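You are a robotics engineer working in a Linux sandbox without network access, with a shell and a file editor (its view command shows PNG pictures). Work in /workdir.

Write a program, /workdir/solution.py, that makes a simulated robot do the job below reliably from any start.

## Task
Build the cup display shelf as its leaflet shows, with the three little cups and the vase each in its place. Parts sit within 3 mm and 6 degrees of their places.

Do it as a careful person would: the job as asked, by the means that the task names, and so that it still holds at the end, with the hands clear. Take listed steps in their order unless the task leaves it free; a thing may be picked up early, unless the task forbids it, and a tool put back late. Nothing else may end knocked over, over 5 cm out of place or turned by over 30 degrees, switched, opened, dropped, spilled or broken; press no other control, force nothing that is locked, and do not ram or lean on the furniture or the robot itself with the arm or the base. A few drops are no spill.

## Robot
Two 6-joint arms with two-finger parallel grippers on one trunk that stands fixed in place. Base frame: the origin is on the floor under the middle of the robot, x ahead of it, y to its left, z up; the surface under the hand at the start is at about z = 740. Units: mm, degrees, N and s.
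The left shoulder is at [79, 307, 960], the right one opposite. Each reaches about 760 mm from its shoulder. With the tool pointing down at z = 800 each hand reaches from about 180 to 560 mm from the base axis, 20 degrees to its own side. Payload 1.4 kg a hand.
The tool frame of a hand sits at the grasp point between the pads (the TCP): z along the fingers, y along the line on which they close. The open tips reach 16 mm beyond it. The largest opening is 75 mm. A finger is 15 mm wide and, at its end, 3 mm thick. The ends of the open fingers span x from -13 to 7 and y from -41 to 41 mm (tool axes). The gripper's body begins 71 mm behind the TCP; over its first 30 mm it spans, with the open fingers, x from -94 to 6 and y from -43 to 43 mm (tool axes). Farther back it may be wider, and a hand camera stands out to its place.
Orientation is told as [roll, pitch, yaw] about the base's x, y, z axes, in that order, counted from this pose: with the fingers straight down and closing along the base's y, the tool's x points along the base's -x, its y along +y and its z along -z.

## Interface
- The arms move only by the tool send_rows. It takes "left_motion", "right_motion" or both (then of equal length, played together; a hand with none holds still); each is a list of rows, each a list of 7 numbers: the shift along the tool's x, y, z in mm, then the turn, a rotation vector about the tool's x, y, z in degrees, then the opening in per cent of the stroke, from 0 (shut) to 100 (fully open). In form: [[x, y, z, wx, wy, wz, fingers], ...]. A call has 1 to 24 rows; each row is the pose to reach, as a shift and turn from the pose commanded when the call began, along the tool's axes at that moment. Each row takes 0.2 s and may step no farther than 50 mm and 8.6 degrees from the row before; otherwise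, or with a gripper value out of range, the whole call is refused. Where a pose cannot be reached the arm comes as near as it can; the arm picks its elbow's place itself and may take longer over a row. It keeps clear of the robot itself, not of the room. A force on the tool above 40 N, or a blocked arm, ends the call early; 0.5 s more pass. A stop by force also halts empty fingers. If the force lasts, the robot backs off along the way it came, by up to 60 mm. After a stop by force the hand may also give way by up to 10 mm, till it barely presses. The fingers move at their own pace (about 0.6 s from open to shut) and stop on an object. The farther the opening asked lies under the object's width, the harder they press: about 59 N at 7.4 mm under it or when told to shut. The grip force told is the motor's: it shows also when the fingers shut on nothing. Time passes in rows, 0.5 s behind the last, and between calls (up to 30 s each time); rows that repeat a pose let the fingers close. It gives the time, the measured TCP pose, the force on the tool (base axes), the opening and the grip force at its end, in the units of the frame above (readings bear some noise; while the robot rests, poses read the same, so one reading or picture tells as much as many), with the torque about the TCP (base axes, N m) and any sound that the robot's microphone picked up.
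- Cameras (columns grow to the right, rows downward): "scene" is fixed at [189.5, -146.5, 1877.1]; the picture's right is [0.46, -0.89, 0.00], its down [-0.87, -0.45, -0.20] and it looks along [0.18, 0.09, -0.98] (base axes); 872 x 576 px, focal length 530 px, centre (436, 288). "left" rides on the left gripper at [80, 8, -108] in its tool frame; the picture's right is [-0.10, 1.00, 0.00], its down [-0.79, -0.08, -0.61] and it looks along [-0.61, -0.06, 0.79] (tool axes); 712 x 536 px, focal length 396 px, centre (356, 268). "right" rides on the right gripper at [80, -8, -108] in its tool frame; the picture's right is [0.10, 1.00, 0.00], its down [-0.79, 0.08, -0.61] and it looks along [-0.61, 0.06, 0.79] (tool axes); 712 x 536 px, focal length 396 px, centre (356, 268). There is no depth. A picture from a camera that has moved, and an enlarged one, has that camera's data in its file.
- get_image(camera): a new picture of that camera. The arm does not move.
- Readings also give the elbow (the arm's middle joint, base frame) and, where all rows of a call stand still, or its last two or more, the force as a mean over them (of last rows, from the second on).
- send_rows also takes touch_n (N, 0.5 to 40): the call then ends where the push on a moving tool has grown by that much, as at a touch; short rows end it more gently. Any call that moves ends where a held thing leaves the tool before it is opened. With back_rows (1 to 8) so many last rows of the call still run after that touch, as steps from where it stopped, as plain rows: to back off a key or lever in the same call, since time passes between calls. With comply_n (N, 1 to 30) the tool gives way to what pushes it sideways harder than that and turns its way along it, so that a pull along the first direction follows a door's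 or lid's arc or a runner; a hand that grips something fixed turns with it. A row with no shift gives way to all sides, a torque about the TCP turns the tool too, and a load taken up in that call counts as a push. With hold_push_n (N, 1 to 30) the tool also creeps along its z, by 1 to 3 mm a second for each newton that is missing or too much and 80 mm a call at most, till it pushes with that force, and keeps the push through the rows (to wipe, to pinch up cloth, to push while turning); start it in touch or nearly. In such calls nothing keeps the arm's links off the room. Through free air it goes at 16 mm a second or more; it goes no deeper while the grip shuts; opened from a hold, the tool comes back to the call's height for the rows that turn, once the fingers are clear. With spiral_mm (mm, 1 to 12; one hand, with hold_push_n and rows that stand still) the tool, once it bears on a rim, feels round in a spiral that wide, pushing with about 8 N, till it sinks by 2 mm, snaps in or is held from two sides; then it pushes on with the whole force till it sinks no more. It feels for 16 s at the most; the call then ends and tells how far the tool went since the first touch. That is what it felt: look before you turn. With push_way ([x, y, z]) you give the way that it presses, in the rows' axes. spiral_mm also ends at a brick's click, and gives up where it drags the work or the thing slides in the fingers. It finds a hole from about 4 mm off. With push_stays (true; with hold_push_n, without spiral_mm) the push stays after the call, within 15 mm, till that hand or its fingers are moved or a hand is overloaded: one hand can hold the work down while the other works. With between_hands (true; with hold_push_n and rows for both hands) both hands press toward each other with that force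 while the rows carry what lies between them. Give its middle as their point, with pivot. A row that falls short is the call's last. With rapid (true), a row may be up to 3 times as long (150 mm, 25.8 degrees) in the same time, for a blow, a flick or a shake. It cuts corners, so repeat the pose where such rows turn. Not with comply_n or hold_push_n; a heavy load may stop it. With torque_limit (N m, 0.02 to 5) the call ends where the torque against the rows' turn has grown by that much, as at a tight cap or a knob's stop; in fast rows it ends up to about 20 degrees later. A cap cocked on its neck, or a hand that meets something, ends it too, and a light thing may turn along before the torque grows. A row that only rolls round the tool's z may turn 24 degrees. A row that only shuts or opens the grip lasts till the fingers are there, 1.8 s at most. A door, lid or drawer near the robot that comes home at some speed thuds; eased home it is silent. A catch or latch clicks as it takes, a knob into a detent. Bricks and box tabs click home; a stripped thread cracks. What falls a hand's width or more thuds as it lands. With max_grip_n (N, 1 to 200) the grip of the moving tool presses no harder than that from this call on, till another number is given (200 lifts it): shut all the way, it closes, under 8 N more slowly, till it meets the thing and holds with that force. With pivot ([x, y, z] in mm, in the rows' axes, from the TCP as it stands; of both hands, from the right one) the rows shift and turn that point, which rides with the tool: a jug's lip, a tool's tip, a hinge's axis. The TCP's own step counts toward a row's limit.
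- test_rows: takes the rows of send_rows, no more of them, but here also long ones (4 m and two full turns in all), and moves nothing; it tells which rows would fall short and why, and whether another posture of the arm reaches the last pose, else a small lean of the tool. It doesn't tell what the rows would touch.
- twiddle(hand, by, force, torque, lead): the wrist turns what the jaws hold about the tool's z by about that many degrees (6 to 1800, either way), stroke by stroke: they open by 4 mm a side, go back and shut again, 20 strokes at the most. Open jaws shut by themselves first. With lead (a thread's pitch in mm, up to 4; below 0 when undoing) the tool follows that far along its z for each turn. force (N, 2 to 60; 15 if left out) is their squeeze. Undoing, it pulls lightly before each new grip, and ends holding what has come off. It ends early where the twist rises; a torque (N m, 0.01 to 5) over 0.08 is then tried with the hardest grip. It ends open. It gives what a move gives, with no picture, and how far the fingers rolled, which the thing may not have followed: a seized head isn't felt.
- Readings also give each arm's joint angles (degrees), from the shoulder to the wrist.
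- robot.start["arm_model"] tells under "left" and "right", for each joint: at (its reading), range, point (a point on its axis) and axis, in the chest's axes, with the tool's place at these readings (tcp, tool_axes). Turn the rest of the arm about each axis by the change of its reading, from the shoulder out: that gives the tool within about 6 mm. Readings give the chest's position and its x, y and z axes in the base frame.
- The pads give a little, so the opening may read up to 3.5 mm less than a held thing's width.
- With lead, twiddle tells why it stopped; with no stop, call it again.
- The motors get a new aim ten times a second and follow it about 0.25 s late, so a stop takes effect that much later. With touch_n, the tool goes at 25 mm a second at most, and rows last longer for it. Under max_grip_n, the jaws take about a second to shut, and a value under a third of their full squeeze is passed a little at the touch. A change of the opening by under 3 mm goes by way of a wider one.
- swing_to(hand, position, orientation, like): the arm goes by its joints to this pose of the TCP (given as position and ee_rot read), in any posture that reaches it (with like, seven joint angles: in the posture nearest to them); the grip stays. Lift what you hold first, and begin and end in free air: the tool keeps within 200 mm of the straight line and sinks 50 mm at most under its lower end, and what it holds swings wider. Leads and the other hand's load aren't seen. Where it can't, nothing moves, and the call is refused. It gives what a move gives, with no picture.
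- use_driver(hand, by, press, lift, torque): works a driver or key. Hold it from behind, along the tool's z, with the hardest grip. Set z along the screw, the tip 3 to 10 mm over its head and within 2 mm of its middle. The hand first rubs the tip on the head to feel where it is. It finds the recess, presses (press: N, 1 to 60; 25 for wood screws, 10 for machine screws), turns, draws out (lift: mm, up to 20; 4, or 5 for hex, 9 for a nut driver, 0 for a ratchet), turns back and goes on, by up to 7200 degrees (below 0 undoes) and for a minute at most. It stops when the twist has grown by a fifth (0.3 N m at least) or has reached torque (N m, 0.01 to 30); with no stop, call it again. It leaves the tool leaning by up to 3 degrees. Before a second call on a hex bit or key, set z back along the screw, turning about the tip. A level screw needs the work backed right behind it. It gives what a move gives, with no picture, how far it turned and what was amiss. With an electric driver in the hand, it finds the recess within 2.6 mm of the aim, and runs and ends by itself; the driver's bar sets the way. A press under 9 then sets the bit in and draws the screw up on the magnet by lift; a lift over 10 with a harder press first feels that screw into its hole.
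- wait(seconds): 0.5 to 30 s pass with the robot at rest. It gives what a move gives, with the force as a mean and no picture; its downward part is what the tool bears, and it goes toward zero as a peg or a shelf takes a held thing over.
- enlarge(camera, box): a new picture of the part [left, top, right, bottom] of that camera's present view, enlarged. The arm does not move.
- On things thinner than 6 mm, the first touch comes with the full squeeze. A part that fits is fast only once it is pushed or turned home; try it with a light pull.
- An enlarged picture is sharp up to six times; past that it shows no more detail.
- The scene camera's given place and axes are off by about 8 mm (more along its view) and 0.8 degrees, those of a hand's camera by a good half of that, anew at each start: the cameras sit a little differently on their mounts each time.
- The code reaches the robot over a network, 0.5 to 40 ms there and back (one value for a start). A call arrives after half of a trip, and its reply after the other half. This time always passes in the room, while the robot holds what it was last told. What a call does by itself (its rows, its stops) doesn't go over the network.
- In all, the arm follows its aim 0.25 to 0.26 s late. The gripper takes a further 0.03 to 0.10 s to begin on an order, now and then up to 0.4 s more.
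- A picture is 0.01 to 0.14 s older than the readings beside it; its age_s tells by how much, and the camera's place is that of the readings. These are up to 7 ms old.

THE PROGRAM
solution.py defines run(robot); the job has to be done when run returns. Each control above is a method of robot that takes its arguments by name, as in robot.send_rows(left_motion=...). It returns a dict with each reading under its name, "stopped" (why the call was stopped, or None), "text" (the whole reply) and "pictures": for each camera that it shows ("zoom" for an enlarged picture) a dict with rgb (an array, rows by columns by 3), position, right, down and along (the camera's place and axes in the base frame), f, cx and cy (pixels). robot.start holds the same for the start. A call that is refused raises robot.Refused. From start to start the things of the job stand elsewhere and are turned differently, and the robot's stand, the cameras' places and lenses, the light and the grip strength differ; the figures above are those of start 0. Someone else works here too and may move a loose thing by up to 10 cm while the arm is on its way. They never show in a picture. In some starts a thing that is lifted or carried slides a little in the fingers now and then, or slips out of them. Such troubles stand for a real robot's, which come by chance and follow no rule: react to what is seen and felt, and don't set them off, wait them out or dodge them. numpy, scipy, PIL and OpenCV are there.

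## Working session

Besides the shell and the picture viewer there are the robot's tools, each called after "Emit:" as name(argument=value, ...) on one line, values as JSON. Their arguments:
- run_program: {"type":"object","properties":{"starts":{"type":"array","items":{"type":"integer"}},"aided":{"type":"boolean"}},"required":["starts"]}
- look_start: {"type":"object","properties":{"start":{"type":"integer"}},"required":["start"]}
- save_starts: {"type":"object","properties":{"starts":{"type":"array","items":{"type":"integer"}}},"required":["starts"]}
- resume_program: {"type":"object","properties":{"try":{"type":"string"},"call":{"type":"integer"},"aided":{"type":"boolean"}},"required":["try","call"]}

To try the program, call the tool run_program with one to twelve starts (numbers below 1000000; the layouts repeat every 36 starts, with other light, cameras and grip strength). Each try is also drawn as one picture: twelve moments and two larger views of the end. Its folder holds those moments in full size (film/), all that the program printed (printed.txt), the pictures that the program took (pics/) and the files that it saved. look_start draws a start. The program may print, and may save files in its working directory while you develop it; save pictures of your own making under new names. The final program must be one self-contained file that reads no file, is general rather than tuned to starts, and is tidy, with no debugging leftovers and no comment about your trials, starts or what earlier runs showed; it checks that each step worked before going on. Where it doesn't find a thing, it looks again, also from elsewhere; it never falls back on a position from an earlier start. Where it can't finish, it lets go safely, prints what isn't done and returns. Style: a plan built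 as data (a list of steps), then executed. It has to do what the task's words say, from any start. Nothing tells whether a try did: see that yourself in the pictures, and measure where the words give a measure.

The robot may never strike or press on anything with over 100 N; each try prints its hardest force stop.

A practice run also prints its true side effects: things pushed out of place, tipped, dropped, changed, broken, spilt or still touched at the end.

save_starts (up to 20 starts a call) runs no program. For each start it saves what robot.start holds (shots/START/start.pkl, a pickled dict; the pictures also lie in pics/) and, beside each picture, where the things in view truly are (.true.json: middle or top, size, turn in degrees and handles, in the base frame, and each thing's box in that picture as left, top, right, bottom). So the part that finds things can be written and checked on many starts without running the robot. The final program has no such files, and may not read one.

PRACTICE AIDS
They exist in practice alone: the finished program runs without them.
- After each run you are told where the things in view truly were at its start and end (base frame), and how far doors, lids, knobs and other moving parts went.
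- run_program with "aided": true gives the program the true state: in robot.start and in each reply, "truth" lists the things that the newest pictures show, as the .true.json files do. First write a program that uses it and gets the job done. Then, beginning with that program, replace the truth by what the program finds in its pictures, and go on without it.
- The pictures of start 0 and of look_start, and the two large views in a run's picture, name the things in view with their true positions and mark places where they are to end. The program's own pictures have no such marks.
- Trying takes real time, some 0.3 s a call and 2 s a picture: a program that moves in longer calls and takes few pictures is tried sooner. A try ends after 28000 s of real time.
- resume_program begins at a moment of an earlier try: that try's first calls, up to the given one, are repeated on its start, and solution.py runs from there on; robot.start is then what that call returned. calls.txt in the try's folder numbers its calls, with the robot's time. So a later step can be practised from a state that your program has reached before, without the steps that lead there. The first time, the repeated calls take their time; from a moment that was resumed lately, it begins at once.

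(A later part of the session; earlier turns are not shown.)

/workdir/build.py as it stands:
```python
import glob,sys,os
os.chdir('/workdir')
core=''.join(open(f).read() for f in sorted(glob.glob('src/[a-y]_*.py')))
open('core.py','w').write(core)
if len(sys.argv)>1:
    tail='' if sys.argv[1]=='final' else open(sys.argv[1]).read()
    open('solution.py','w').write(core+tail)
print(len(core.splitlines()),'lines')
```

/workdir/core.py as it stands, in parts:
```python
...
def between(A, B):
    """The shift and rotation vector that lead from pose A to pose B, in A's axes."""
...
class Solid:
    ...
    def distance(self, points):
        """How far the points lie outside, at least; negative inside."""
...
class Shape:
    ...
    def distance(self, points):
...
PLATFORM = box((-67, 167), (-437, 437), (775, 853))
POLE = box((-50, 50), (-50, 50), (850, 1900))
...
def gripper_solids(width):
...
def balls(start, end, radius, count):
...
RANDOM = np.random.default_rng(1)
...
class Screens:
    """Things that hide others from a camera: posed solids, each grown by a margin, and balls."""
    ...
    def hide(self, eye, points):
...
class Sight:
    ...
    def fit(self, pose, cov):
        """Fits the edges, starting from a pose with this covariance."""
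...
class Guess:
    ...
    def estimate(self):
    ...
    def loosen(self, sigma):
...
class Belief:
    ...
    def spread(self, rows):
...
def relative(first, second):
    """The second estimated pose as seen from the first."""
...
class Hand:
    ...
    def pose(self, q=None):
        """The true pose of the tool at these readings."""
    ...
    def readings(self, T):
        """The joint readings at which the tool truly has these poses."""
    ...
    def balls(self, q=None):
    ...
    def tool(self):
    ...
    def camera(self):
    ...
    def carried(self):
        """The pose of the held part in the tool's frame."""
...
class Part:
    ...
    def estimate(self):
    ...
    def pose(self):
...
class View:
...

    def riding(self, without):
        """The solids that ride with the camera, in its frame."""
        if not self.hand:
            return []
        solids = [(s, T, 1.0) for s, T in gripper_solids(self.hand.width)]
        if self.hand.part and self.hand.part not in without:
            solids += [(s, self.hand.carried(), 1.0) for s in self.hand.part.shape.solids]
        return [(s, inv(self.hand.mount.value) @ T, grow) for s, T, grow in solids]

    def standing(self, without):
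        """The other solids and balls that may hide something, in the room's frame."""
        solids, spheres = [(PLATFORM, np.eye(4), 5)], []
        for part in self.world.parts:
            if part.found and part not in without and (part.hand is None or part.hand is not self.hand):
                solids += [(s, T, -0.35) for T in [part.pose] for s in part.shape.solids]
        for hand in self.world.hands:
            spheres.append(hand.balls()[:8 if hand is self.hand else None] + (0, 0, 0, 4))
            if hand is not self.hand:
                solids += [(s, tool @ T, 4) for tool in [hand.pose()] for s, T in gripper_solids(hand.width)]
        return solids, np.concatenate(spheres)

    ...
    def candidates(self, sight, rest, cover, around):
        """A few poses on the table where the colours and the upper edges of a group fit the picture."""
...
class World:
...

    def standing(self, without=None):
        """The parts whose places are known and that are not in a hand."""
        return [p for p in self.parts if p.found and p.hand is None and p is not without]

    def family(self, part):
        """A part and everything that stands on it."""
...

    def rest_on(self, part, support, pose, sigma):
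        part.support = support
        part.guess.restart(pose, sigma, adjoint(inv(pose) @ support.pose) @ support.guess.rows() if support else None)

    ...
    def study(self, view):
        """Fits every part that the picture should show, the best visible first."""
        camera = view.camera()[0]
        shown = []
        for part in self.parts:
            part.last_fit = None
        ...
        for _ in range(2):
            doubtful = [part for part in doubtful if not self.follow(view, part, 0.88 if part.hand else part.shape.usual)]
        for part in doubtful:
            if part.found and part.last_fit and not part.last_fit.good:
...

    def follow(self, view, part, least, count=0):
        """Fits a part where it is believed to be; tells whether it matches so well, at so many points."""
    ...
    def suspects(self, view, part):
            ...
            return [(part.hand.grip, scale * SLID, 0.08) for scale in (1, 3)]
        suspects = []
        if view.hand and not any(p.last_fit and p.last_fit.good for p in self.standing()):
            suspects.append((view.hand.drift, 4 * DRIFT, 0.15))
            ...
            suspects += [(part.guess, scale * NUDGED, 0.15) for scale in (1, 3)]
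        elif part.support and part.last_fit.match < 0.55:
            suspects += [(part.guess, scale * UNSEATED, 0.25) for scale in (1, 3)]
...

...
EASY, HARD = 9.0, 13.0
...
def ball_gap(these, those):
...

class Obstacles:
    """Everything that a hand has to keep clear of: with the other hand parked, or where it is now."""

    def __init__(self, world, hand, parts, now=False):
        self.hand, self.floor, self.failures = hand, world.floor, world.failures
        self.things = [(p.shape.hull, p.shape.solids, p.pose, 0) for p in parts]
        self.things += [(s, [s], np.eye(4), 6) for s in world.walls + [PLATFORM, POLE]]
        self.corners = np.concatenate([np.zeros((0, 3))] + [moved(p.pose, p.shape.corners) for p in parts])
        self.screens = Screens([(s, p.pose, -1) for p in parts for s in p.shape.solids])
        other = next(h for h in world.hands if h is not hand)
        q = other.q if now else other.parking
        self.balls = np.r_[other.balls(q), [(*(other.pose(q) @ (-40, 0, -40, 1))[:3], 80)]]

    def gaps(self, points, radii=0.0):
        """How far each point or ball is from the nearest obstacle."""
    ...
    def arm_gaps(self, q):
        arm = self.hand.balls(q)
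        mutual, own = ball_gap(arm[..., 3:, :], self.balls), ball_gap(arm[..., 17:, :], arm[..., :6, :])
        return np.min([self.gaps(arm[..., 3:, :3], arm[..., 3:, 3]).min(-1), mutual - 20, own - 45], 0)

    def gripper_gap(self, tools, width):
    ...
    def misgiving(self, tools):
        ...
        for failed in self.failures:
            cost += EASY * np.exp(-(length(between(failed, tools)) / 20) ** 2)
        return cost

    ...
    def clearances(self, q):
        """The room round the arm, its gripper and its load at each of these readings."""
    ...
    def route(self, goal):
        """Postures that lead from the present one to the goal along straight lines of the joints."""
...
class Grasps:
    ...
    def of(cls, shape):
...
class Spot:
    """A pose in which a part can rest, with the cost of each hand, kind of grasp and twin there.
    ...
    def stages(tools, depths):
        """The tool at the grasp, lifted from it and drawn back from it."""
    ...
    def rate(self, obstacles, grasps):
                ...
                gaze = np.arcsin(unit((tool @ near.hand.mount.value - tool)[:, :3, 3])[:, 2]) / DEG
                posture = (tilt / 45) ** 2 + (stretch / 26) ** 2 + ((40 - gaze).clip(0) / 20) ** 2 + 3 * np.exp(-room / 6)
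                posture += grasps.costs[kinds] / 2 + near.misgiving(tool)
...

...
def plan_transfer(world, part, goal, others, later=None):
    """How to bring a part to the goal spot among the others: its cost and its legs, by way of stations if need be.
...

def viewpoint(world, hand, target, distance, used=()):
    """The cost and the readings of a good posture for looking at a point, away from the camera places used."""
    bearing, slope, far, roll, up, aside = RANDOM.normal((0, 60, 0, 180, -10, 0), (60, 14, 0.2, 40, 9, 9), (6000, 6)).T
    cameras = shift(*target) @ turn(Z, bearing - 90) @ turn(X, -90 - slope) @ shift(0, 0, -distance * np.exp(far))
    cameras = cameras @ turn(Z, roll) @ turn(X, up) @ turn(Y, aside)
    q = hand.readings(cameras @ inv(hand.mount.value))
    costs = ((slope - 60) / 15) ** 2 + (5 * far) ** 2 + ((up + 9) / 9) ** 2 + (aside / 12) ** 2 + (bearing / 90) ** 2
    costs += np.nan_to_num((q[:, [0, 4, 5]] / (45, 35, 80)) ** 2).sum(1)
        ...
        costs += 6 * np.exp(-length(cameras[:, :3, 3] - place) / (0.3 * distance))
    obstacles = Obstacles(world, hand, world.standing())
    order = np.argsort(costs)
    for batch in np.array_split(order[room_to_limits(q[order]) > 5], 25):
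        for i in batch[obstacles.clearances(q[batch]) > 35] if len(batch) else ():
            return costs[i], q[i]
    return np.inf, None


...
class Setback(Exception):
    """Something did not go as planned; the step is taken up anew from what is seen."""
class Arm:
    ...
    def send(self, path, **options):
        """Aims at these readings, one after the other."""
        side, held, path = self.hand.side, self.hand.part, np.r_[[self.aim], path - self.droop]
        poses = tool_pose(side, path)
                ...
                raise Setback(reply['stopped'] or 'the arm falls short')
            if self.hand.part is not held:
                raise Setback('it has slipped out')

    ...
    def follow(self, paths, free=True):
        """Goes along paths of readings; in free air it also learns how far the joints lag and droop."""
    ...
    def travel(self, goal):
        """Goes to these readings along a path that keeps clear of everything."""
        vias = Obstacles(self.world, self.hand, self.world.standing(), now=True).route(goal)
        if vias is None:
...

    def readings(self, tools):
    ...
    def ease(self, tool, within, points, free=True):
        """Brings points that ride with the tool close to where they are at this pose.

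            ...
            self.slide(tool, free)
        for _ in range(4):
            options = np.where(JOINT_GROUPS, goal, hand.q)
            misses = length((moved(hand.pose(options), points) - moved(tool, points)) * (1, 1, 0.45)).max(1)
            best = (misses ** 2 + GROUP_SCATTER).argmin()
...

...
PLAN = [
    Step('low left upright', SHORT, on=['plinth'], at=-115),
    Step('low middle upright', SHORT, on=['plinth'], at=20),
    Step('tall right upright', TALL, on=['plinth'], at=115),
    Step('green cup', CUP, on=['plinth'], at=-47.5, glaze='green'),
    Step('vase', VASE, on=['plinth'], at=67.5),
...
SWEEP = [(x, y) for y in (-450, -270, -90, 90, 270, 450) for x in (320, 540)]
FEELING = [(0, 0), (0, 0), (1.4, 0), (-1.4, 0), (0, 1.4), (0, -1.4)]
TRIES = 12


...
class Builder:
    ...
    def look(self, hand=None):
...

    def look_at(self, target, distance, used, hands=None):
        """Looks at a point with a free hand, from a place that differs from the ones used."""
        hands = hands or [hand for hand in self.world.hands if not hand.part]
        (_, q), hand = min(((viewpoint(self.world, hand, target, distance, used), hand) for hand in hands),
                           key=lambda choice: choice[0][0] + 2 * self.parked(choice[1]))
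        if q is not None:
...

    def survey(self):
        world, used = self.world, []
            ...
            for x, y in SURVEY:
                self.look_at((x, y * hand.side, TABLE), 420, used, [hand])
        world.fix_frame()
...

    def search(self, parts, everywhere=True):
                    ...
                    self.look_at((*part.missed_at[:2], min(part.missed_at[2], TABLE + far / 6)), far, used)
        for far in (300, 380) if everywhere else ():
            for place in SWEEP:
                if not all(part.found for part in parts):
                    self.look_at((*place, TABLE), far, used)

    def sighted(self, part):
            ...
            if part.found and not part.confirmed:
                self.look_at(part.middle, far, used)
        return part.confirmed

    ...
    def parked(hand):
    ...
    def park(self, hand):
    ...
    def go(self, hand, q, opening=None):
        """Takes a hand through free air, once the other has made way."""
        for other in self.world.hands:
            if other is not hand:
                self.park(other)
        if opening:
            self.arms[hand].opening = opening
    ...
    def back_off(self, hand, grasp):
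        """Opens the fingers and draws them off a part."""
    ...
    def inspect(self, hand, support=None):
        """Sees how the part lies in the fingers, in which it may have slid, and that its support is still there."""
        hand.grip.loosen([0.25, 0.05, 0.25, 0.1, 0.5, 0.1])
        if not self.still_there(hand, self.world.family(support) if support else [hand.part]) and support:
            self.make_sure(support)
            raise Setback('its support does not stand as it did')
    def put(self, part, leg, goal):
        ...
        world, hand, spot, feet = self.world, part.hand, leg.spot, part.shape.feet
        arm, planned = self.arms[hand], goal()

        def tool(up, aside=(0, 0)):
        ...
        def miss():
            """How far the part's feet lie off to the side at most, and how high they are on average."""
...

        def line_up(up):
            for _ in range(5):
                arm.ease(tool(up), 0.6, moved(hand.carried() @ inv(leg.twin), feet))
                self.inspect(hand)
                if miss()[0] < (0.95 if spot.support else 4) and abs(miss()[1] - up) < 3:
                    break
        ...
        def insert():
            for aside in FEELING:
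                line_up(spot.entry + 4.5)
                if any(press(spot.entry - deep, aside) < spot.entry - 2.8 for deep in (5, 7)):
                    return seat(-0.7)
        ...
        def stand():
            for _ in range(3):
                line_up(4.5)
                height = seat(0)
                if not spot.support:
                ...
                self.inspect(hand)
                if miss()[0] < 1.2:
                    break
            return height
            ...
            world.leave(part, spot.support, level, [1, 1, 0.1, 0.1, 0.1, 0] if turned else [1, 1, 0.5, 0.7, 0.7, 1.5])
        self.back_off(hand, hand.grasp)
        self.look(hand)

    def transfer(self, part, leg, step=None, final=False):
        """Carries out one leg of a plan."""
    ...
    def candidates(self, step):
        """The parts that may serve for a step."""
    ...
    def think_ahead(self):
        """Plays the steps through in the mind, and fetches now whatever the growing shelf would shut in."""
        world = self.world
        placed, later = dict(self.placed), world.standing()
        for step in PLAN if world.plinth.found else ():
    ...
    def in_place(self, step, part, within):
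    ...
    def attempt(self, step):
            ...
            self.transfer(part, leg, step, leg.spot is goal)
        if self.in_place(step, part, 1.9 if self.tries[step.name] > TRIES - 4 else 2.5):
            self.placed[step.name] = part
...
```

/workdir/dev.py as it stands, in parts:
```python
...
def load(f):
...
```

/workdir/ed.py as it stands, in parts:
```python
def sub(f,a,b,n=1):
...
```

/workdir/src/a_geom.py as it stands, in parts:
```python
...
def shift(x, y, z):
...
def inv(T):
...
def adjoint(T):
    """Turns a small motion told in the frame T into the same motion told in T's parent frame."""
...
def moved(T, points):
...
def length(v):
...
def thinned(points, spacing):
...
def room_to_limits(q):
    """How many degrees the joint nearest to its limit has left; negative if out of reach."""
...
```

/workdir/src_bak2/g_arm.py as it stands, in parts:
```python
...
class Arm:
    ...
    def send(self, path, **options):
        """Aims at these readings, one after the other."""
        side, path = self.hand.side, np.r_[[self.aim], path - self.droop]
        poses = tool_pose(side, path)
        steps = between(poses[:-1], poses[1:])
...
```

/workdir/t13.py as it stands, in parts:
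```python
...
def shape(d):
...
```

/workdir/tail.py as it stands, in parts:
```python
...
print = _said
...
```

```bash
cd /workdir && sed -n 60,283p src/b_*.py; cat ed.py lg.sh
```

```text
    """A part's form.  Its origin lies in the middle of the face that it rests on when in place.

    solids: convex pieces; edges: straight edges that show in pictures; skin: points on its surface;
    twins: the turns that leave it looking the same; grips: (point, closing axis, width);
    usual: the share of its edges that a picture shows at least; wobble: how far its height and its
    two tilts may be off when it stands on the table; feet: the points that have to meet its support.
    """
    profile, squeeze, tenon, usual, wobble = None, 55.0, 0.0, 0.7, (0.1, 0.1, 0.1)
    feet = grid([0], (-13, 13), [-TENON])

    def finish(self, colour, solids, edges, twins, grips):
        self.colour, self.solids, self.twins, self.grips = colour, solids, np.array(twins), grips
        self.edges = np.concatenate(edges) if edges else np.zeros((0, 2, 3))
        self.corners = np.concatenate([s.corners for s in solids])
        low, high = self.corners.min(0), self.corners.max(0)
        self.centre, self.size, self.top = (low + high) / 2, high - low, high[2]
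        self.radius = length(self.corners - self.centre).max()
        points = grid(*[np.linspace(a, b, int((b - a) / 3) + 2) for a, b in zip(low + 0.2, high - 0.2)])
        points = points[np.abs(self.distance(points) + 0.5) < 0.6]
        self.hull = Solid(self.corners)
        self.skin = np.r_[thinned(points, 9), self.hull.corners]
        self.core = self.centre + 0.75 * (self.skin - self.centre)

    def distance(self, points):
        return np.min([s.distance(points) for s in self.solids], 0)

    def swivel(self, pose):
        """The turn on the table that moves its outline by a few millimetres; 0 if no turn shows."""
        return 0 if self.profile is not None and abs(pose[2, 2]) > 0.9 else 250 / self.radius

    def on_table(self, T):
        """The part so turned, resting on the table above the origin."""
        middle = moved(T, self.centre[None])[0]
        return shift(-middle[0], -middle[1], TABLE - moved(T, self.corners)[:, 2].min()) @ T

    def rests(self, fallen):
        """The ways in which it may rest on the table: as laid out, or also after a fall."""
        return [self.on_table(T) for T in [np.eye(4)] + (self.falls if fallen else [])]


class Slab(Shape):
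    """A board with slots along its middle line."""
    wobble, falls = (0.03, 0.02, 0.01), []

    def __init__(self, colour, size, slots, foot, bevel):
        x, y, h = size[0] / 2, size[1] / 2, size[2]
        self.slots = slots
        bounds = [-x] + [s + d for s in slots for d in (-SLOT[0], SLOT[0])] + [x]
        solids = [box((-x, x), (side * SLOT[1], side * y), (0, h)) for side in (-1, 1)]
        solids += [box(ends, (-y, y), (0, h)) for ends in zip(bounds[::2], bounds[1::2])]
        top, bottom = rectangle(0, x - bevel, y - bevel, h - 0.1), rectangle(0, x - bevel, y - bevel, foot)
        edges = [top, bottom, np.stack([top[:, 0], bottom[:, 0]], 1)]
        edges += [rectangle(s, *np.add(SLOT, 0.6 * bevel), z) for s in slots for z in ([h] if foot > 1 else [h, 0])]
        self.finish(colour, solids, edges, [np.eye(4)], [])


class Board(Slab):
    """A shelf board: gripped across its width, or lengthwise with a finger in a slot."""
    usual = 0.8

    def __init__(self, colour, long, slots):
        super().__init__(colour, (long, 56, 12), slots, foot=0.1, bevel=0.14)
        over = shift(0, 0, 12) @ turn(X, 180)
        self.twins = np.array([np.eye(4), HALF_TURN, over, over @ HALF_TURN])
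        self.feet = grid((-0.4 * long, 0.4 * long), [0], [0])
        self.grips = [((x, 0, 12), Y, 56) for x in (0, -20, 20, -40, 40, -60, 60)]
        starts = [-long / 2] + [s + SLOT[0] for s in slots]
        ends = [s - SLOT[0] for s in slots] + [long / 2]
        self.grips += [(((a + b) / 2, 0, 12), X, b - a) for a in starts for b in ends if 5 < b - a < 69]


def tenon_shape(root, tip):
    """The solid and the edges of a tenon that reaches from one height to another."""
    base, rim = rectangle(0, 6, 13, root), rectangle(0, 6, 13, tip - 1.4 * np.sign(tip - root))
    end = rectangle(0, 4.5, 11.5, tip)
    solid = Solid(np.r_[base[:, 0], rim[:, 0], end[:, 0]])
    return solid, [rim, end, np.stack([base[:, 0], rim[:, 0]], 1), base[::2]]


def plate_edges(outline):
    """The edges of a plate 12 mm thick with this open outline of (y, z) points."""
    front, back = [np.c_[np.full(len(outline), x), outline] for x in (-5.8, 5.8)]
    return [loop(front)[:-1], loop(back)[:-1], np.stack([front, back], 1)[1:-1]]


class Upright(Shape):
    tenon, falls = TENON, [turn(Y, 90), turn(X, 90)]

    def __init__(self, high):
        self.high = high
        solids, edges = [box((-6, 6), (-28, 28), (0, high))], []
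        for root, tip in ((0, -TENON), (high, high + TENON)):
            solid, lines = tenon_shape(root, tip)
            solids, edges = solids + [solid], edges + lines
        for s in (-1, 1):
            edges += plate_edges([(13 * s, 0.1), (27.85 * s, 0.1), (27.85 * s, high - 0.1), (13 * s, high - 0.1)])
        over = shift(0, 0, high) @ turn(X, 180)
        heights = sorted({10, 25, high / 2, high - 25, high - 10})
        grips = [((x, 0, z), axis, width) for z in heights for x, axis, width in PLATE_GRIPS]
        self.finish('brown', solids, edges, [np.eye(4), HALF_TURN, over, over @ HALF_TURN], grips)


class Crest(Shape):
    tenon, usual, wobble, falls = TENON, 0.72, (0.5, 0.5, 5), [turn(Y, 90)]

    def __init__(self):
        half = [(13, 0.5), (27.9, 0.5), (27.9, 11.7), (20, 21.7)]
        outline = half + [(0, 30)] + [(-y, z) for y, z in half[::-1]]
        solid, edges = tenon_shape(0, -TENON)
        body = Solid([(x, y, z) for x in (-6, 6) for y, z in outline])
        grips = [((x, 0, 15 if axis == X else 8), axis, width) for x, axis, width in PLATE_GRIPS]
        self.finish('brown', [body, solid], edges + plate_edges(outline), [np.eye(4), HALF_TURN], grips)


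class Vessel(Shape):
    """A turned cup or vase; pieces are runs of (radius, height), each of them convex."""
    squeeze, feet = 20.0, np.zeros((1, 3))

    def __init__(self, colour, usual, pieces, rims, grips, falls):
        self.usual, self.falls = usual, [turn(Y, angle) for angle in falls]
        self.profile = np.concatenate([loop(np.array(p, float))[:-1] for p in pieces])
        self.rims = rims
        solids = [Solid(np.concatenate([ring(r, z, 16) for r, z in p])) for p in pieces]
        self.finish(colour, solids, [], turn(Z, np.arange(0, 360, 15)), [((0, 0, z), Y, w) for z, w in grips])

    def outline(self, eye):
        """The rims and the outline as seen from the eye, as short straight edges."""
        edges = [loop(ring(r, z, 28)) for r, z in self.rims]
        away, bearing = np.hypot(eye[0], eye[1]) + 1e-6, np.arctan2(eye[1], eye[0])
        (r0, z0), (r1, z1) = self.profile[:, 0].T, self.profile[:, 1].T
        graze = (r0 + (r1 - r0) / (z1 - z0) * (eye[2] - z0)) / away
        spread = np.arccos(graze.clip(-1, 1))
        for side in (-1, 1):
            a = bearing + side * spread
            for i in range(len(a)):
                if abs(graze[i]) < 1:
                    edges.append([[(r * np.cos(a[i]), r * np.sin(a[i]), z) for r, z in self.profile[i]]])
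                start = a[i - 1] if i else bearing
                arc = np.linspace(start, a[i], int(abs(a[i] - start) / 0.25) + 2)
                edges.append(loop(np.c_[r0[i] * np.cos(arc), r0[i] * np.sin(arc), z0[i] + 0 * arc])[:-1])
        return np.concatenate(edges)


PLINTH = Slab('brown', (280, 88, 22), (-115, 20, 115), foot=3.0, bevel=0.35)
SHORT, TALL, CREST = Upright(55), Upright(122), Crest()
FOUR_SLOT = Board('yellow', 165, (-67.5, -42.5, 42.5, 67.5))
THREE_SLOT = Board('yellow', 150, (-60, 0, 60))
TOP_BOARD = Board('red', 219, (-95.5, -72.5, 72.5, 95.5))
CUP = Vessel('glaze', 0.63, [[(14.8, 0), (14.8, 2.8)], [(14.8, 2.8), (22.4, 12.4), (23, 32)]],
             rims=[(23, 32), (20.5, 32)], grips=[(22, 45)], falls=[88, 180])
VASE = Vessel('black', 0.54, [[(15.3, 0), (20.6, 12.9), (20.6, 39.5), (7.6, 60.7)], [(7.6, 60.7), (7.7, 76.8)],
                              [(7.7, 76.8), (11, 82)]], rims=[(11, 82)], grips=[(71, 22), (30, 41)], falls=[90])

HOLDER_SLOTS = {(x, y): None for x in (-75, -25, 25, 75) for y in (-40, 40)}
HOLDER_SLOTS.update({(-75, -40): SHORT, (-25, -40): SHORT, (25, 40): SHORT, (75, 40): SHORT,
                     (-75, 40): TALL, (-25, 40): TALL})
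PLATFORM = box((-67, 167), (-437, 437), (775, 853))
POLE = box((-50, 50), (-50, 50), (850, 1900))
HOLDER = Slab('pale', (200, 150, 16), (), foot=0.0, bevel=0.1)
HOLDER.edges = np.concatenate([HOLDER.edges] + [rectangle(x, 7, 14, 16) + (0, y, 0) for x, y in HOLDER_SLOTS])


# ---------------------------------------------------------------- the gripper, in the tool's frame

def finger_piece(*levels):
    """A piece of the +y finger from (z, near x, far x, inner y, outer y) levels; y counts from the pad."""
    return np.array([(x, y, z) for z, near, far, inner, outer in levels for x in (near, far) for y in (inner, outer)])


FINGER = [finger_piece((16, 2, -8, 0, 2.5), (13, 4, -11, 0, 3), (-11, 4, -31, 0.5, 7.6)),
          finger_piece((-11, 4, -31, 0.5, 7.6), (-30, 4, -49, 1.8, 15.8), (-47, 4, -70, 1.8, 23.2)),
          finger_piece((-47, 4, -74, 1.8, 23.2), (-57, 6, -98, 1.8, 23), (-66, 6.5, -98, 1.8, 23))]
FINGER_SOLIDS = {1: [Solid(p) for p in FINGER], -1: [Solid(p * (1, -1, 1)) for p in FINGER]}
FINGER_EDGES = np.array([[(4.04, 2.48, 14.69), (3.49, 7.53, -10.72)], [(3.49, 7.53, -10.72), (3.38, 23.16, -47.56)],
                         [(3.38, 23.16, -47.56), (6.5, 22.77, -62.54)], [(1.55, -0.04, 16), (-7.15, -0.12, 15.69)],
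                         [(-7.15, -0.12, 15.69), (-19.73, -0.11, 1.58)], [(-19.73, -0.11, 1.58), (-47.63, 1.82, -29.3)]])
PALM = box((-98, 7), (-50, 50), (-88, -59))
SLIDER = box((-98, 7), (-23, 23), (-70, -57))
PAD = np.array([-3.0, 0, 8])
MOUNTS = {'left': motion([79.6, 7.9, -108.5, -28.44, -31.38, 91.75]),
          'right': motion([79.3, -7.8, -108.5, -30.58, -27.72, 81.06])}


def gripper_solids(width):
    fingers = [(solid, shift(0, side * width / 2, 0)) for side in (1, -1) for solid in FINGER_SOLIDS[side]]
    return fingers + [(PALM, np.eye(4))] + [(SLIDER, shift(0, side * width / 2, 0)) for side in (1, -1)]


FINGER_WIRE = np.concatenate([s.wire(step) for s, step in zip(FINGER_SOLIDS[1] + [SLIDER], (3, 5, 8, 12))])
PALM_WIRE = PALM.wire(12)


def gripper_points(width):
    finger = FINGER_WIRE + (0, width / 2, 0)
    return np.r_[finger, finger * (1, -1, 1), PALM_WIRE]


class Fingers:
    """The outline of the fingers, which tells where a hand's camera sits."""
    profile, solids = None, []

    def __init__(self, width):
        edges = FINGER_EDGES + (0, width / 2, 0)
        self.edges = np.r_[edges, edges * (1, -1, 1)]


def balls(start, end, radius, count):
    return np.c_[np.linspace(start, end, count), np.full(count, radius)]


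ARM_BALLS = {0: balls((10, 0, -40), (20, 0, 0), 55, 2),
             1: np.r_[balls((0, 0, 50), (0, 0, 215), 42, 5), [(0, 0, 264, 55)]],
             2: np.r_[[(30, 0, 45, 56)], balls((75, 0, 60), (215, 0, 60), 38, 5)],
             3: np.array([(0, 0, 0, 46), (35, 0, -30, 36), (60, 0, -74, 44)], float),
             6: np.r_[balls((-44, 0, -105), (-44, 0, -180), 35, 4), balls((-5, 0, -122), (67, 0, -122), 9, 7),
                      [(88, 0, -119, 24), (-78, 0, -102, 26)]]}


def arm_balls(side, q):
    """Balls that cover an arm above its palm: centre and radius."""
    F = frames(side, q)
    centres = np.concatenate([moved(F[j], b[:, :3]) for j, b in ARM_BALLS.items()], -2)
    radii = np.concatenate([b[:, 3] for b in ARM_BALLS.values()])
    return np.concatenate([centres, np.broadcast_to(radii[:, None], centres.shape[:-1] + (1,))], -1)
def sub(f,a,b,n=1):
    import glob
    f=glob.glob('/workdir/src/'+f+'_*.py')[0] if len(f)==1 else f
    s=open(f).read(); assert s.count(a)>=1,(f,a); assert n==0 or s.count(a)==n,(f,a,s.count(a)); open(f,'w').write(s.replace(a,b))
#!/bin/bash
# lg.sh run start firstcall lastcall [exclude-regex]
awk -v a=$3 -v b=$4 '{ if (match($0,/ c[0-9]+ t/)) { c=substr($0,RSTART+2,RLENGTH-4)+0; if (c>=a && c<=b) print } }' runs/$1_start$2/log.txt | grep -v "${5:-ease\|travel\|jaws}" | sed -E 's/^\[ *[0-9]+ (c[0-9]+) t[0-9]+\]/\1/; s/ F \[[^]]*\]//; s/dq \[[^]]*\]//; s/ +/ /g; s/ snapshot at call.*//' | cut -c1-190
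```

```bash
cd /workdir && grep -n "SAID\|TRANSFER four" runs/016_start5/log.txt | cut -c1-220; grep -n "SAID" runs/016_start{0,1,2,4,7,8,11}/log.txt | cut -c1-150
```

```text
176:[ 839 c207 t426] TRANSFER four2 left w34 depth 20 tilt 30>30 [633.  62. 740.] -> [475.   0. 817.] GOAL q [-19.  70. -44. -60.  10.  20.] [-39.  38.  -4. -51.  29.  70.]
186:[ 864 c217 t458] SAID four-slot board: the fingers do not get round it
188:[ 866 c217 t458] TRANSFER four2 left w34 depth 20 tilt 30>30 [633.  62. 740.] -> [475.   0. 817.] GOAL q [-19.  70. -44. -60.  10.  20.] [-39.  38.  -4. -51.  29.  70.]
198:[ 889 c229 t480] SAID four-slot board: the fingers do not get round it
200:[ 891 c229 t480] TRANSFER four2 left w34 depth 20 tilt 40>40 [634.  62. 740.] -> [475.   0. 817.] GOAL q [-20.  61. -21. -83.  14.  19.] [-43.  37.   2. -57.  39.  71.]
520:[1859 c643 t1254] SAID The shelf is built.
runs/016_start0/log.txt:321:[1279 c390 t817] SAID three-slot board: stopped in row 7 (right hand): the held thing left the tool; the commanded pose is
runs/016_start0/log.txt:377:[1414 c450 t916] SAID second middle upright: there is no way to grip it
runs/016_start0/log.txt:387:[1438 c459 t938] SAID second middle upright: there is no way to grip it
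runs/016_start0/log.txt:575:[1970 c673 t1353] SAID The shelf is built.
runs/016_start1/log.txt:428:[1554 c494 t1059] SAID top upright: it does not go home
runs/016_start1/log.txt:573:[1966 c646 t1380] SAID The shelf is built.
runs/016_start2/log.txt:576:[1991 c665 t1500] SAID right crest: it is not to be seen
runs/016_start2/log.txt:630:[2201 c735 t1697] SAID right crest: it is not to be seen
runs/016_start2/log.txt:684:[2410 c806 t1895] SAID right crest: it is not to be seen
runs/016_start2/log.txt:710:[2502 c835 t1972] SAID Not done: right crest
runs/016_start4/log.txt:152:[ 791 c170 t391] SAID vase: it does not lie as it did
runs/016_start4/log.txt:502:[1806 c592 t1210] SAID The shelf is built.
runs/016_start7/log.txt:27:[ 292 c31 t111] SAID four-slot board: it does not lie as it did
runs/016_start7/log.txt:208:[1007 c241 t558] SAID four-slot board: it does not lie as it did
runs/016_start7/log.txt:515:[1888 c610 t1265] SAID The shelf is built.
runs/016_start8/log.txt:285:[1183 c331 t729] SAID three-slot board: it does not lie as it did
runs/016_start8/log.txt:461:[1679 c526 t1137] SAID The shelf is built.
runs/016_start11/log.txt:458:[1651 c532 t1135] SAID The shelf is built.
```

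```bash
cd /workdir && sed -n 176,212p runs/016_start5/log.txt | sed -E 's/^\[ *[0-9]+ (c[0-9]+) t[0-9]+\]/\1/; s/ +/ /g' | cut -c1-200; cat > u1.py <<'E'
from dev import *
from core import *
b,tag,st=load('runs/016_start5/snap_217.pkl'); w=b.world
step=next(s for s in PLAN if s.name==tag); part=b.candidates(step)[0]
print(len(w.failures))
goal=step.goal(b.placed)
p=plan_transfer(w,part,goal,w.standing(part)); print(p[0],[(l.hand.name,l.grasp.width) for l in p[1]])
print(between(w.failures[0],part.pose@p[1][0].grasp.pose))
w.failures.clear(); goal=step.goal(b.placed)
p=plan_transfer(w,part,goal,w.standing(part)); print(p[0],[(l.hand.name,l.grasp.width) for l in p[1]])
E
OMP_NUM_THREADS=1 python u1.py
```

```text
c207 TRANSFER four2 left w34 depth 20 tilt 30>30 [633. 62. 740.] -> [475. 0. 817.] GOAL q [-19. 70. -44. -60. 10. 20.] [-39. 38. -4. -51. 29. 70.]
c209 travel r x2 way 618 err [ 1.1 -1.4 2.1] 0.8deg dq [ 0.12 -0.22 -0.3 -0.28 -0.1 -0.11] F [0.5, 0.6, -0.6] w42.3
c211 travel l x2 way 607 err [-1.9 0.5 -1. ] 0.2deg dq [-0.07 -0.35 0.88 -0.41 0.15 -0.01] F [-4.1, 2.1, -1.0] w42.1
c212 look 56 left 3 good four2(0.98 n482 d0.0)
c213 slide l x1 way 35 err [0.1 0.5 0.6] 0.3deg dq [ 0.1 -0.44 0.83 -0.69 -0.23 -0.18] F [-8.1, 2.9, -0.8] w42.1
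c214 look 57 left 1 good four2(0.98 n481 d0.1)
c214 ease l x0 way 1 err [-0.3 -0.4 0.5] 0.4deg dq [ 0.02 -0.47 0.89 -0.73 -0.29 -0.2 ] F None w42.1
c215 slide l x1 free way 21 err [ 4.9 -2.1 8.6] 1.1deg dq [-0.02 -0.25 -1.15 0.3 -0.02 0.14] F [-4.7, 2.3, 0.0] w42.1
c216 jaws 42.1 w42.1 N 0.1
c217 slide l x1 free way 55 err [-3.6 2.2 -1.8] 0.8deg dq [ 0.03 -0.24 0.64 0.4 0.17 -0.04] F [2.3, -1.3, 0.1] w42.1
c217 SAID four-slot board: the fingers do not get round it
c217 ===== four-slot board snapshot at call 217
c217 TRANSFER four2 left w34 depth 20 tilt 30>30 [633. 62. 740.] -> [475. 0. 817.] GOAL q [-19. 70. -44. -60. 10. 20.] [-39. 38. -4. -51. 29. 70.]
c218 travel l x1 way 6 err [ 1.4 -2. 2.7] 0.7deg dq [-0.06 -0.26 0.03 -0.36 -0.26 0.05] F [-7.6, 3.4, -1.6] w42.1
c219 look 58 left 2 good four2(0.98 n496 d0.3)
c220 slide l x1 way 36 err [-1.4 -0.4 -5.8] 0.6deg dq [-0.07 0.92 -0.66 0.4 -0.01 0.18] F [10.9, -4.6, -0.4] w42.1
c221 look 59 left 1 good four2(0.98 n468 d0.4)
c222 slide l x1 way 7 err [-2.3 -0.7 -4.5] 0.5deg dq [-0.11 0.29 0.33 -0.14 -0.09 0.18] F [6.2, -2.6, -1.6] w42.1
c226 ease l x5 way 7 err [-1.7 -0.7 -4.1] 0.5deg dq [-0.09 0.54 -0.29 0.29 -0.05 0.23] F [7.4, -2.6, -0.9] w42.1
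c227 slide l x1 free way 18 err [ 4.9 -1.9 9.8] 1.1deg dq [-0.04 -0.36 -1.21 0.47 0.14 0.16] F [0.5, -1.1, 0.4] w42.1
c228 jaws 42.1 w42.1 N 0.0
c229 slide l x1 free way 55 err [-1.8 1.8 -0.9] 0.6deg dq [ 0.06 -0.01 0.06 0.5 0.13 -0.12] F [1.2, -0.9, 0.2] w42.1
c229 SAID four-slot board: the fingers do not get round it
c229 ===== four-slot board snapshot at call 229
c229 TRANSFER four2 left w34 depth 20 tilt 40>40 [634. 62. 740.] -> [475. 0. 817.] GOAL q [-20. 61. -21. -83. 14. 19.] [-43. 37. 2. -57. 39. 71.]
c230 travel l x1 way 18 err [-0.2 0.1 0.6] 0.1deg dq [-0.03 -0.04 -0.11 0.25 0.11 0.05] F [2.4, 0.6, 0.0] w42.1
c231 look 60 left 3 good four2(0.98 n459 d0.6)
c232 slide l x1 way 35 err [-0.9 -0.8 -0.4] 0.1deg dq [-0.14 -0.13 0.42 -0.37 0.12 -0.01] F [5.6, -1.0, -0.5] w42.1
c233 look 61 left 1 good four2(0.99 n439 d0.0)
c233 ease l x0 way 1 err [-0.4 0.6 -0.5] 0.1deg dq [ 0.03 -0.11 0.42 -0.39 0.04 -0.04] F None w42.1
c234 slide l x1 free way 20 err [1.4 0.2 2.2] 0.4deg dq [ 0.09 -0.21 0.03 -0.2 -0.15 -0.14] F [0.8, -0.8, -0.2] w42.1
c237 ease l x3 free way 3 err [ 0.6 -0.7 1.6] 0.3deg dq [-0.04 -0.18 0.09 -0.19 -0.03 -0.12] F [-3.8, 1.4, -0.2] w42.1
c238 jaws 0 w32.5 N 57.7
c239 slide l x1 free way 13 err [-3.9 1.5 -5.6] 1.0deg dq [ 0.01 0.32 0.28 0.42 -0.03 -0.02] F [7.6, -2.1, -2.2] w32.5
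c240 slide l x1 free way 35 err [-1. 0.4 -3.8] 0.7deg dq [ 0.01 0.63 -0.63 0.72 -0.05 -0. ] F [1.2, -0.2, -0.9] w32.5
c241 look 62 left 1 good four2(0.97 n422 d0.7)
c242 travel l x1 way 220 err [-2.8 1.2 -1.4] 0.8deg dq [-0.01 -0.2 0.48 0.13 -0.4 -0.3 ] F [-1.2, 2.7, -0.8] w32.5
1
20.624939059227863 [('left', 33.6)]
[0. 0. 0. 0. 0. 0.]
11.624939059227863 [('left', 33.6)]
```

```bash
cd /workdir && cat > p1.py <<'E'
from ed import sub
# --- obstacles with the other hand's postures and load
sub('f','''    """Everything that a hand has to keep clear of: with the other hand parked, or where it is now."""

    def __init__(self, world, hand, parts, now=False):
        self.hand, self.floor, self.failures = hand, world.floor, world.failures
        self.things = [(p.shape.hull, p.shape.solids, p.pose, 0) for p in parts]
        self.things += [(s, [s], np.eye(4), 6) for s in world.walls + [PLATFORM, POLE]]
        self.corners = np.concatenate([np.zeros((0, 3))] + [moved(p.pose, p.shape.corners) for p in parts])
        self.screens = Screens([(s, p.pose, -1) for p in parts for s in p.shape.solids])
        other = next(h for h in world.hands if h is not hand)
        q = other.q if now else other.parking
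        self.balls = np.r_[other.balls(q), [(*(other.pose(q) @ (-40, 0, -40, 1))[:3], 80)]]
''','''    """Everything that a hand has to keep clear of.  The other hand is parked, or else in the postures beside."""

    def __init__(self, world, hand, parts, beside=None):
        self.hand, self.floor, self.failures, other = hand, world.floor, world.failures, world.other(hand)
        beside = np.array([other.parking] if beside is None else beside)
        tools, posed = other.pose(beside), [(p.shape, p.pose) for p in parts]
        if other.part:
            posed += [(other.part.shape, tool @ other.carried()) for tool in tools]
        self.things = [(shape.hull, shape.solids, T, 0) for shape, T in posed]
        self.things += [(s, [s], np.eye(4), 6) for s in world.walls + [PLATFORM, POLE]]
        self.corners = np.concatenate([np.zeros((0, 3))] + [moved(T, shape.corners) for shape, T in posed])
        self.balls = np.concatenate([other.balls(beside), gripper_ball(tools)], 1).reshape(-1, 4)
        solids = [(s, T, -1.2) for shape, T in posed[:len(parts) + 1] for s in shape.solids]
        solids += [(s, tools[0] @ T, 2) for s, T in gripper_solids(other.width)]
        self.screens = Screens(solids, other.balls(beside[0]))
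''')
sub('f','''class Obstacles:''','''def gripper_ball(tools):
    centres = moved(tools, np.array([[-40.0, 0, -40]]))
    return np.concatenate([centres, np.full(centres.shape[:-1] + (1,), 80)], -1)


class Obstacles:''')
sub('f','''        mutual, own = ball_gap(arm[..., 3:, :], self.balls), ball_gap(arm[..., 17:, :], arm[..., :6, :])
        return np.min([self.gaps(arm[..., 3:, :3], arm[..., 3:, 3]).min(-1), mutual - 20, own - 45], 0)
''','''        mutual = np.minimum(ball_gap(arm[..., 3:, :], self.balls) - 20, ball_gap(gripper_ball(self.hand.pose(q)), self.balls))
        own = ball_gap(arm[..., 17:, :], arm[..., :6, :]) - 45
        return np.min([self.gaps(arm[..., 3:, :3], arm[..., 3:, 3]).min(-1), mutual, own], 0)
''')
sub('f',"cost += EASY * np.exp(-(length(between(failed, tools)) / 20) ** 2)","cost += EASY * np.exp(-length(between(failed, tools)) / 16)")
sub('f',"(stretch / 26) ** 2","(stretch / 18) ** 2")
sub('f','''def viewpoint(world, hand, target, distance, used=()):
    """The cost and the readings of a good posture for looking at a point, away from the camera places used."""
    bearing, slope, far, roll, up, aside = RANDOM.normal((0, 60, 0, 180, -10, 0), (60, 14, 0.2, 40, 9, 9), (6000, 6)).T
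''','''def viewpoint(world, hand, target, distance, used, subjects=(), beside=None):
    """The cost and the readings of a good posture for looking at a point, away from the camera places used.

    subjects: parts there that should show well; beside: the other hand's postures, if it is not parked.
    """
    steep, leeway = (50, 20) if subjects else (60, 15)
    draws = RANDOM.normal((0, steep, 0, 180, -10, 0), (60, leeway, 0.2, 45, 9, 9), (6000, 6))
    bearing, slope, far, roll, up, aside = draws.T
''')
sub('f',"costs = ((slope - 60) / 15) ** 2","costs = ((slope - steep) / leeway) ** 2")
sub('f','''    obstacles = Obstacles(world, hand, world.standing())
    order = np.argsort(costs)
    for batch in np.array_split(order[room_to_limits(q[order]) > 5], 25):
        for i in batch[obstacles.clearances(q[batch]) > 35] if len(batch) else ():
            return costs[i], q[i]
    return np.inf, None''','''    obstacles, order = Obstacles(world, hand, world.standing(), beside), np.argsort(costs)
    order, best = order[room_to_limits(q[order]) > 5], (np.inf, None)
    skins = [moved(part.pose, thinned(part.shape.skin, part.shape.radius / 4)) for part in subjects]
    for batch in np.array_split(order, 25) if len(order) >= 25 else ():
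        for i in batch[obstacles.clearances(q[batch]) > 35][:12] if costs[batch[0]] < best[0] else ():
            hidden = [max(2 * obstacles.screens.hide(cameras[i, :3, 3], skin).mean() - 1, 0) for skin in skins]
            best = min(best, (costs[i] + 14 * np.square(hidden).sum() / max(len(skins), 1), q[i]), key=cost_of)
    return best''')
sub('g',"vias = Obstacles(self.world, self.hand, self.world.standing(), now=True).route(goal)","world = self.world\n        vias = Obstacles(world, self.hand, world.standing(), [world.other(self.hand).q]).route(goal)")
sub('g',"side, held, path = self.hand.side, self.hand.part, np.r_[[self.aim], path - self.droop]","side, path = self.hand.side, np.r_[[self.aim], path - self.droop]\n        loaded = [hand for hand in self.world.hands if hand.part]")
sub('g',"if self.hand.part is not held:","if not all(hand.part for hand in loaded):")
sub('e','''    def standing(self, without=None):
        """The parts whose places''','''    def other(self, hand):
        return self.hands[hand is self.hands[0]]

    def standing(self, without=None):
        """The parts whose places''')
sub('e','''    def rest_on(self, part''','''    def vagueness(self, part, support):
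        """How uncertain the level place of a part's feet over a support is."""
        T, rows = relative(support.estimate(), part.estimate())
        level = T[:2, :3] @ adjoint(shift(*-part.shape.feet.T))[:, :3] @ rows
        return np.sqrt(max(np.linalg.eigvalsh(self.belief.spread(foot))[-1] for foot in level))

    def rest_on(self, part''')
sub('e',"if not self.follow(view, part, 0.88 if part.hand else part.shape.usual)]","if not self.follow(view, part, 0.88 if view.carries(part) else part.shape.usual)]")
sub('e','''    def riding(self, without):''','''    def carries(self, part):
        return bool(part.hand) and part.hand is self.hand

    def riding(self, without):''')
sub('e',"if part.found and part not in without and (part.hand is None or part.hand is not self.hand):","if part.found and part not in without and not self.carries(part):")
# --- refits need enough points
sub('e','''        if view.hand and not any(p.last_fit and p.last_fit.good for p in self.standing()):''','''        if view.hand and fit.count > 150 and not any(p.last_fit and p.last_fit.good for p in self.standing()):''')
sub('e',"elif part.support and part.last_fit.match < 0.55:","elif part.support and fit.count > 120 and fit.match < 0.55:")
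sub('e','''        suspects = []
        if view.hand''','''        suspects, fit = [], part.last_fit
        if view.hand''')
# --- job
sub('h','''    def look_at(self, target, distance, used, hands=None):
        """Looks at a point with a free hand, from a place that differs from the ones used."""
        hands = hands or [hand for hand in self.world.hands if not hand.part]
        (_, q), hand = min(((viewpoint(self.world, hand, target, distance, used), hand) for hand in hands),
''','''    def look_at(self, target, distance, used, subjects=(), hands=None):
        """Looks at a point with a free hand, from a place that differs from the ones used."""
        hands = hands or [hand for hand in self.world.hands if not hand.part]
        (_, q), hand = min(((viewpoint(self.world, hand, target, distance, used, subjects), hand) for hand in hands),
''')
sub('h',"420, used, [hand])","420, used, hands=[hand])")
sub('h',"self.look_at(part.middle, far, used)","self.look_at(part.middle, far, used, [part])")
sub('h','''    def survey(self):''','''    def watch(self, hand, tool, support, used):
        """Brings the other hand's camera to where it shows the held part and what that is to stand on at this tool pose."""
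        world, part, other = self.world, hand.part, self.world.other(hand)
        feet = moved(tool @ hand.carried(), part.shape.corners)
        under = [p for p in world.family(support) if p.shape.distance(moved(inv(p.pose), p_feet)).min() < 4]
        beside = np.r_[[hand.q], hand.readings(Spot.stages(tool, hand.grasp.depth))]
        used.append(hand.camera()[0][:3, 3])
        _, q = viewpoint(world, other, part.middle, 250, used, [part] + under, beside)
        if q is not None and not other.part:
            used.append((other.pose(q) @ other.mount.value)[:3, 3])
            with contextlib.suppress(Setback):
                self.arms[other].travel(q)
        if not hand.part:
            raise Setback('it has slipped out')

    def survey(self):''')
sub('h',"feet = moved(tool @ hand.carried(), part.shape.corners)\n        under = [p for p in world.family(support) if p.shape.distance(moved(inv(p.pose), p_feet)).min() < 4]","skin = moved(tool @ hand.carried(), part.shape.skin)\n        under = [p for p in world.family(support) if p.shape.distance(moved(inv(p.pose), skin)).min() < 2.5]")
sub('h','''        hand.grip.loosen([0.25, 0.05, 0.25, 0.1, 0.5, 0.1])
''','''        hand.grip.loosen([0.25, 0.05, 0.25, 0.1, 0.5, 0.1])
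        self.look_on(hand)
''')
sub('h','''    def survey(self):''','''    def look_on(self, hand):
        """Looks with the other hand, if that is near by."""
        if not self.parked(self.world.other(hand)):
            self.look(self.world.other(hand))

    def survey(self):''')
sub('h','''        def line_up(up):
            for _ in range(5):
                arm.ease(tool(up), 0.6, moved(hand.carried() @ inv(leg.twin), feet))
                self.inspect(hand)
''','''        def line_up(up, again):
            """Holds the part over its place.  The other hand looks on if that is in doubt, or was missed."""
            for count in range(5):
                arm.ease(tool(up), 0.6, moved(hand.carried() @ inv(leg.twin), feet))
                self.inspect(hand)
                if count == 0 and spot.support and (again or world.vagueness(part, spot.support) > SURE):
                    self.watch(hand, tool(0), spot.support, used)
                    self.inspect(hand)
''')
sub('h',"arm, planned = self.arms[hand], goal()\n","arm, planned, used = self.arms[hand], goal(), []\n")
sub('h','''            for aside in FEELING:
                line_up(spot.entry + 4.5)
''','''            for count, aside in enumerate(FEELING):
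                line_up(spot.entry + 4.5, count in (1, 2))
''')
sub('h','''            for _ in range(3):
                line_up(4.5)
''','''            for _ in range(4):
                line_up(4.5, False)
''')
sub('h',"if miss()[0] < 1.2:\n                    break","if miss()[0] < 0.95:\n                    break")
sub('h','''        self.back_off(hand, hand.grasp)
        self.look(hand)
''','''        self.back_off(hand, hand.grasp)
        self.look(hand)
        self.look_on(hand)
''')
sub('h',"FEELING = [(0, 0), (0, 0), (1.4, 0)","FEELING = [(0, 0), (0, 0), (0, 0), (1.4, 0)")
sub('h',"TRIES = 12\n","SURE = 0.42\nTRIES = 12\n")
sub('h',"if self.in_place(step, part, 1.9 if self.tries[step.name] > TRIES - 4 else 2.5):","if self.in_place(step, part, step.shape.leeway if self.tries[step.name] > TRIES - 4 else 2.5):")
sub('b',"profile, squeeze, tenon, usual, wobble = None, 55.0, 0.0, 0.7, (0.1, 0.1, 0.1)","profile, squeeze, tenon, usual, wobble, leeway = None, 55.0, 0.0, 0.7, (0.1, 0.1, 0.1), 1.9")
sub('b',"squeeze, feet = 20.0, np.zeros((1, 3))","squeeze, feet, leeway = 20.0, np.zeros((1, 3)), 1.5")
sub('b',"feet: the points that have to meet its support.","feet: the points that have to meet its support;\n    leeway: how far off its place it may be left without another try.")
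sub('b',"[(7.7, 76.8), (11, 82)]], rims=[(11, 82)]","[(7.7, 76.8), (11.07, 82)]], rims=[(11.07, 82)]")
sub('h','''        for other in self.world.hands:
            if other is not hand:
                self.park(other)
''','''        self.park(self.world.other(hand))
''')
sub('h','''        for far in (300, 380) if everywhere else ():
            for place in SWEEP:
''','''        for far in (300, 380) if everywhere else ():
            for part in parts:
                part.fallen |= not part.found and part.shape not in (PLINTH, HOLDER) and not part.support
            for place in SWEEP:
''')
E
python p1.py && python build.py && sed -n 20,96p src/a_geom.py
```

```text
2222 lines
cv2.setNumThreads(1)

TABLE = 740.0
DEG = np.pi / 180
X, Y, Z = 0, 1, 2


# ---------------------------------------------------------------- poses

def shift(x, y, z):
    T = np.tile(np.eye(4), np.broadcast(x, y, z).shape + (1, 1))
    T[..., 0, 3], T[..., 1, 3], T[..., 2, 3] = x, y, z
    return T


def turn(axis, angle):
    c, s = np.cos(np.multiply(angle, DEG)), np.sin(np.multiply(angle, DEG))
    T = np.tile(np.eye(4), c.shape + (1, 1))
    i, j = (axis + 1) % 3, (axis + 2) % 3
    T[..., i, i], T[..., i, j], T[..., j, i], T[..., j, j] = c, -s, s, c
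    return T


def inv(T):
    out = np.zeros_like(T)
    out[..., :3, :3] = np.swapaxes(T[..., :3, :3], -1, -2)
    out[..., :3, 3:] = -out[..., :3, :3] @ T[..., :3, 3:]
    out[..., 3, 3] = 1
    return out


def motion(v):
    """The pose change of a shift and a rotation vector."""
    T = shift(*v[:3])
    T[:3, :3] = Rotation.from_rotvec(np.array(v[3:], float) * DEG).as_matrix()
    return T


def between(A, B):
    """The shift and rotation vector that lead from pose A to pose B, in A's axes."""
    D = inv(A) @ B
    return np.concatenate([D[..., :3, 3], Rotation.from_matrix(D[..., :3, :3]).as_rotvec() / DEG], -1)


def adjoint(T):
    """Turns a small motion told in the frame T into the same motion told in T's parent frame."""
    A = np.zeros((6, 6))
    A[:3, :3] = A[3:, 3:] = T[:3, :3]
    A[:3, 3:] = np.cross(T[:3, 3], T[:3, :3].T).T * DEG
    return A


def moved(T, points):
    return points @ np.swapaxes(T[..., :3, :3], -1, -2) + T[..., None, :3, 3]


def length(v):
    return np.sqrt((v * v).sum(-1))


def unit(v):
    return v / np.maximum(length(v), 1e-9)[..., None]


def grid(*axes):
    return np.array(list(itertools.product(*axes)), float)


def thinned(points, spacing):
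    return points[np.unique(np.floor(points / spacing), axis=0, return_index=True)[1]]


def ring(radius, z, count):
    a = np.arange(count) * 2 * np.pi / count
    return np.c_[radius * np.cos(a), radius * np.sin(a), np.full(count, z)]
```

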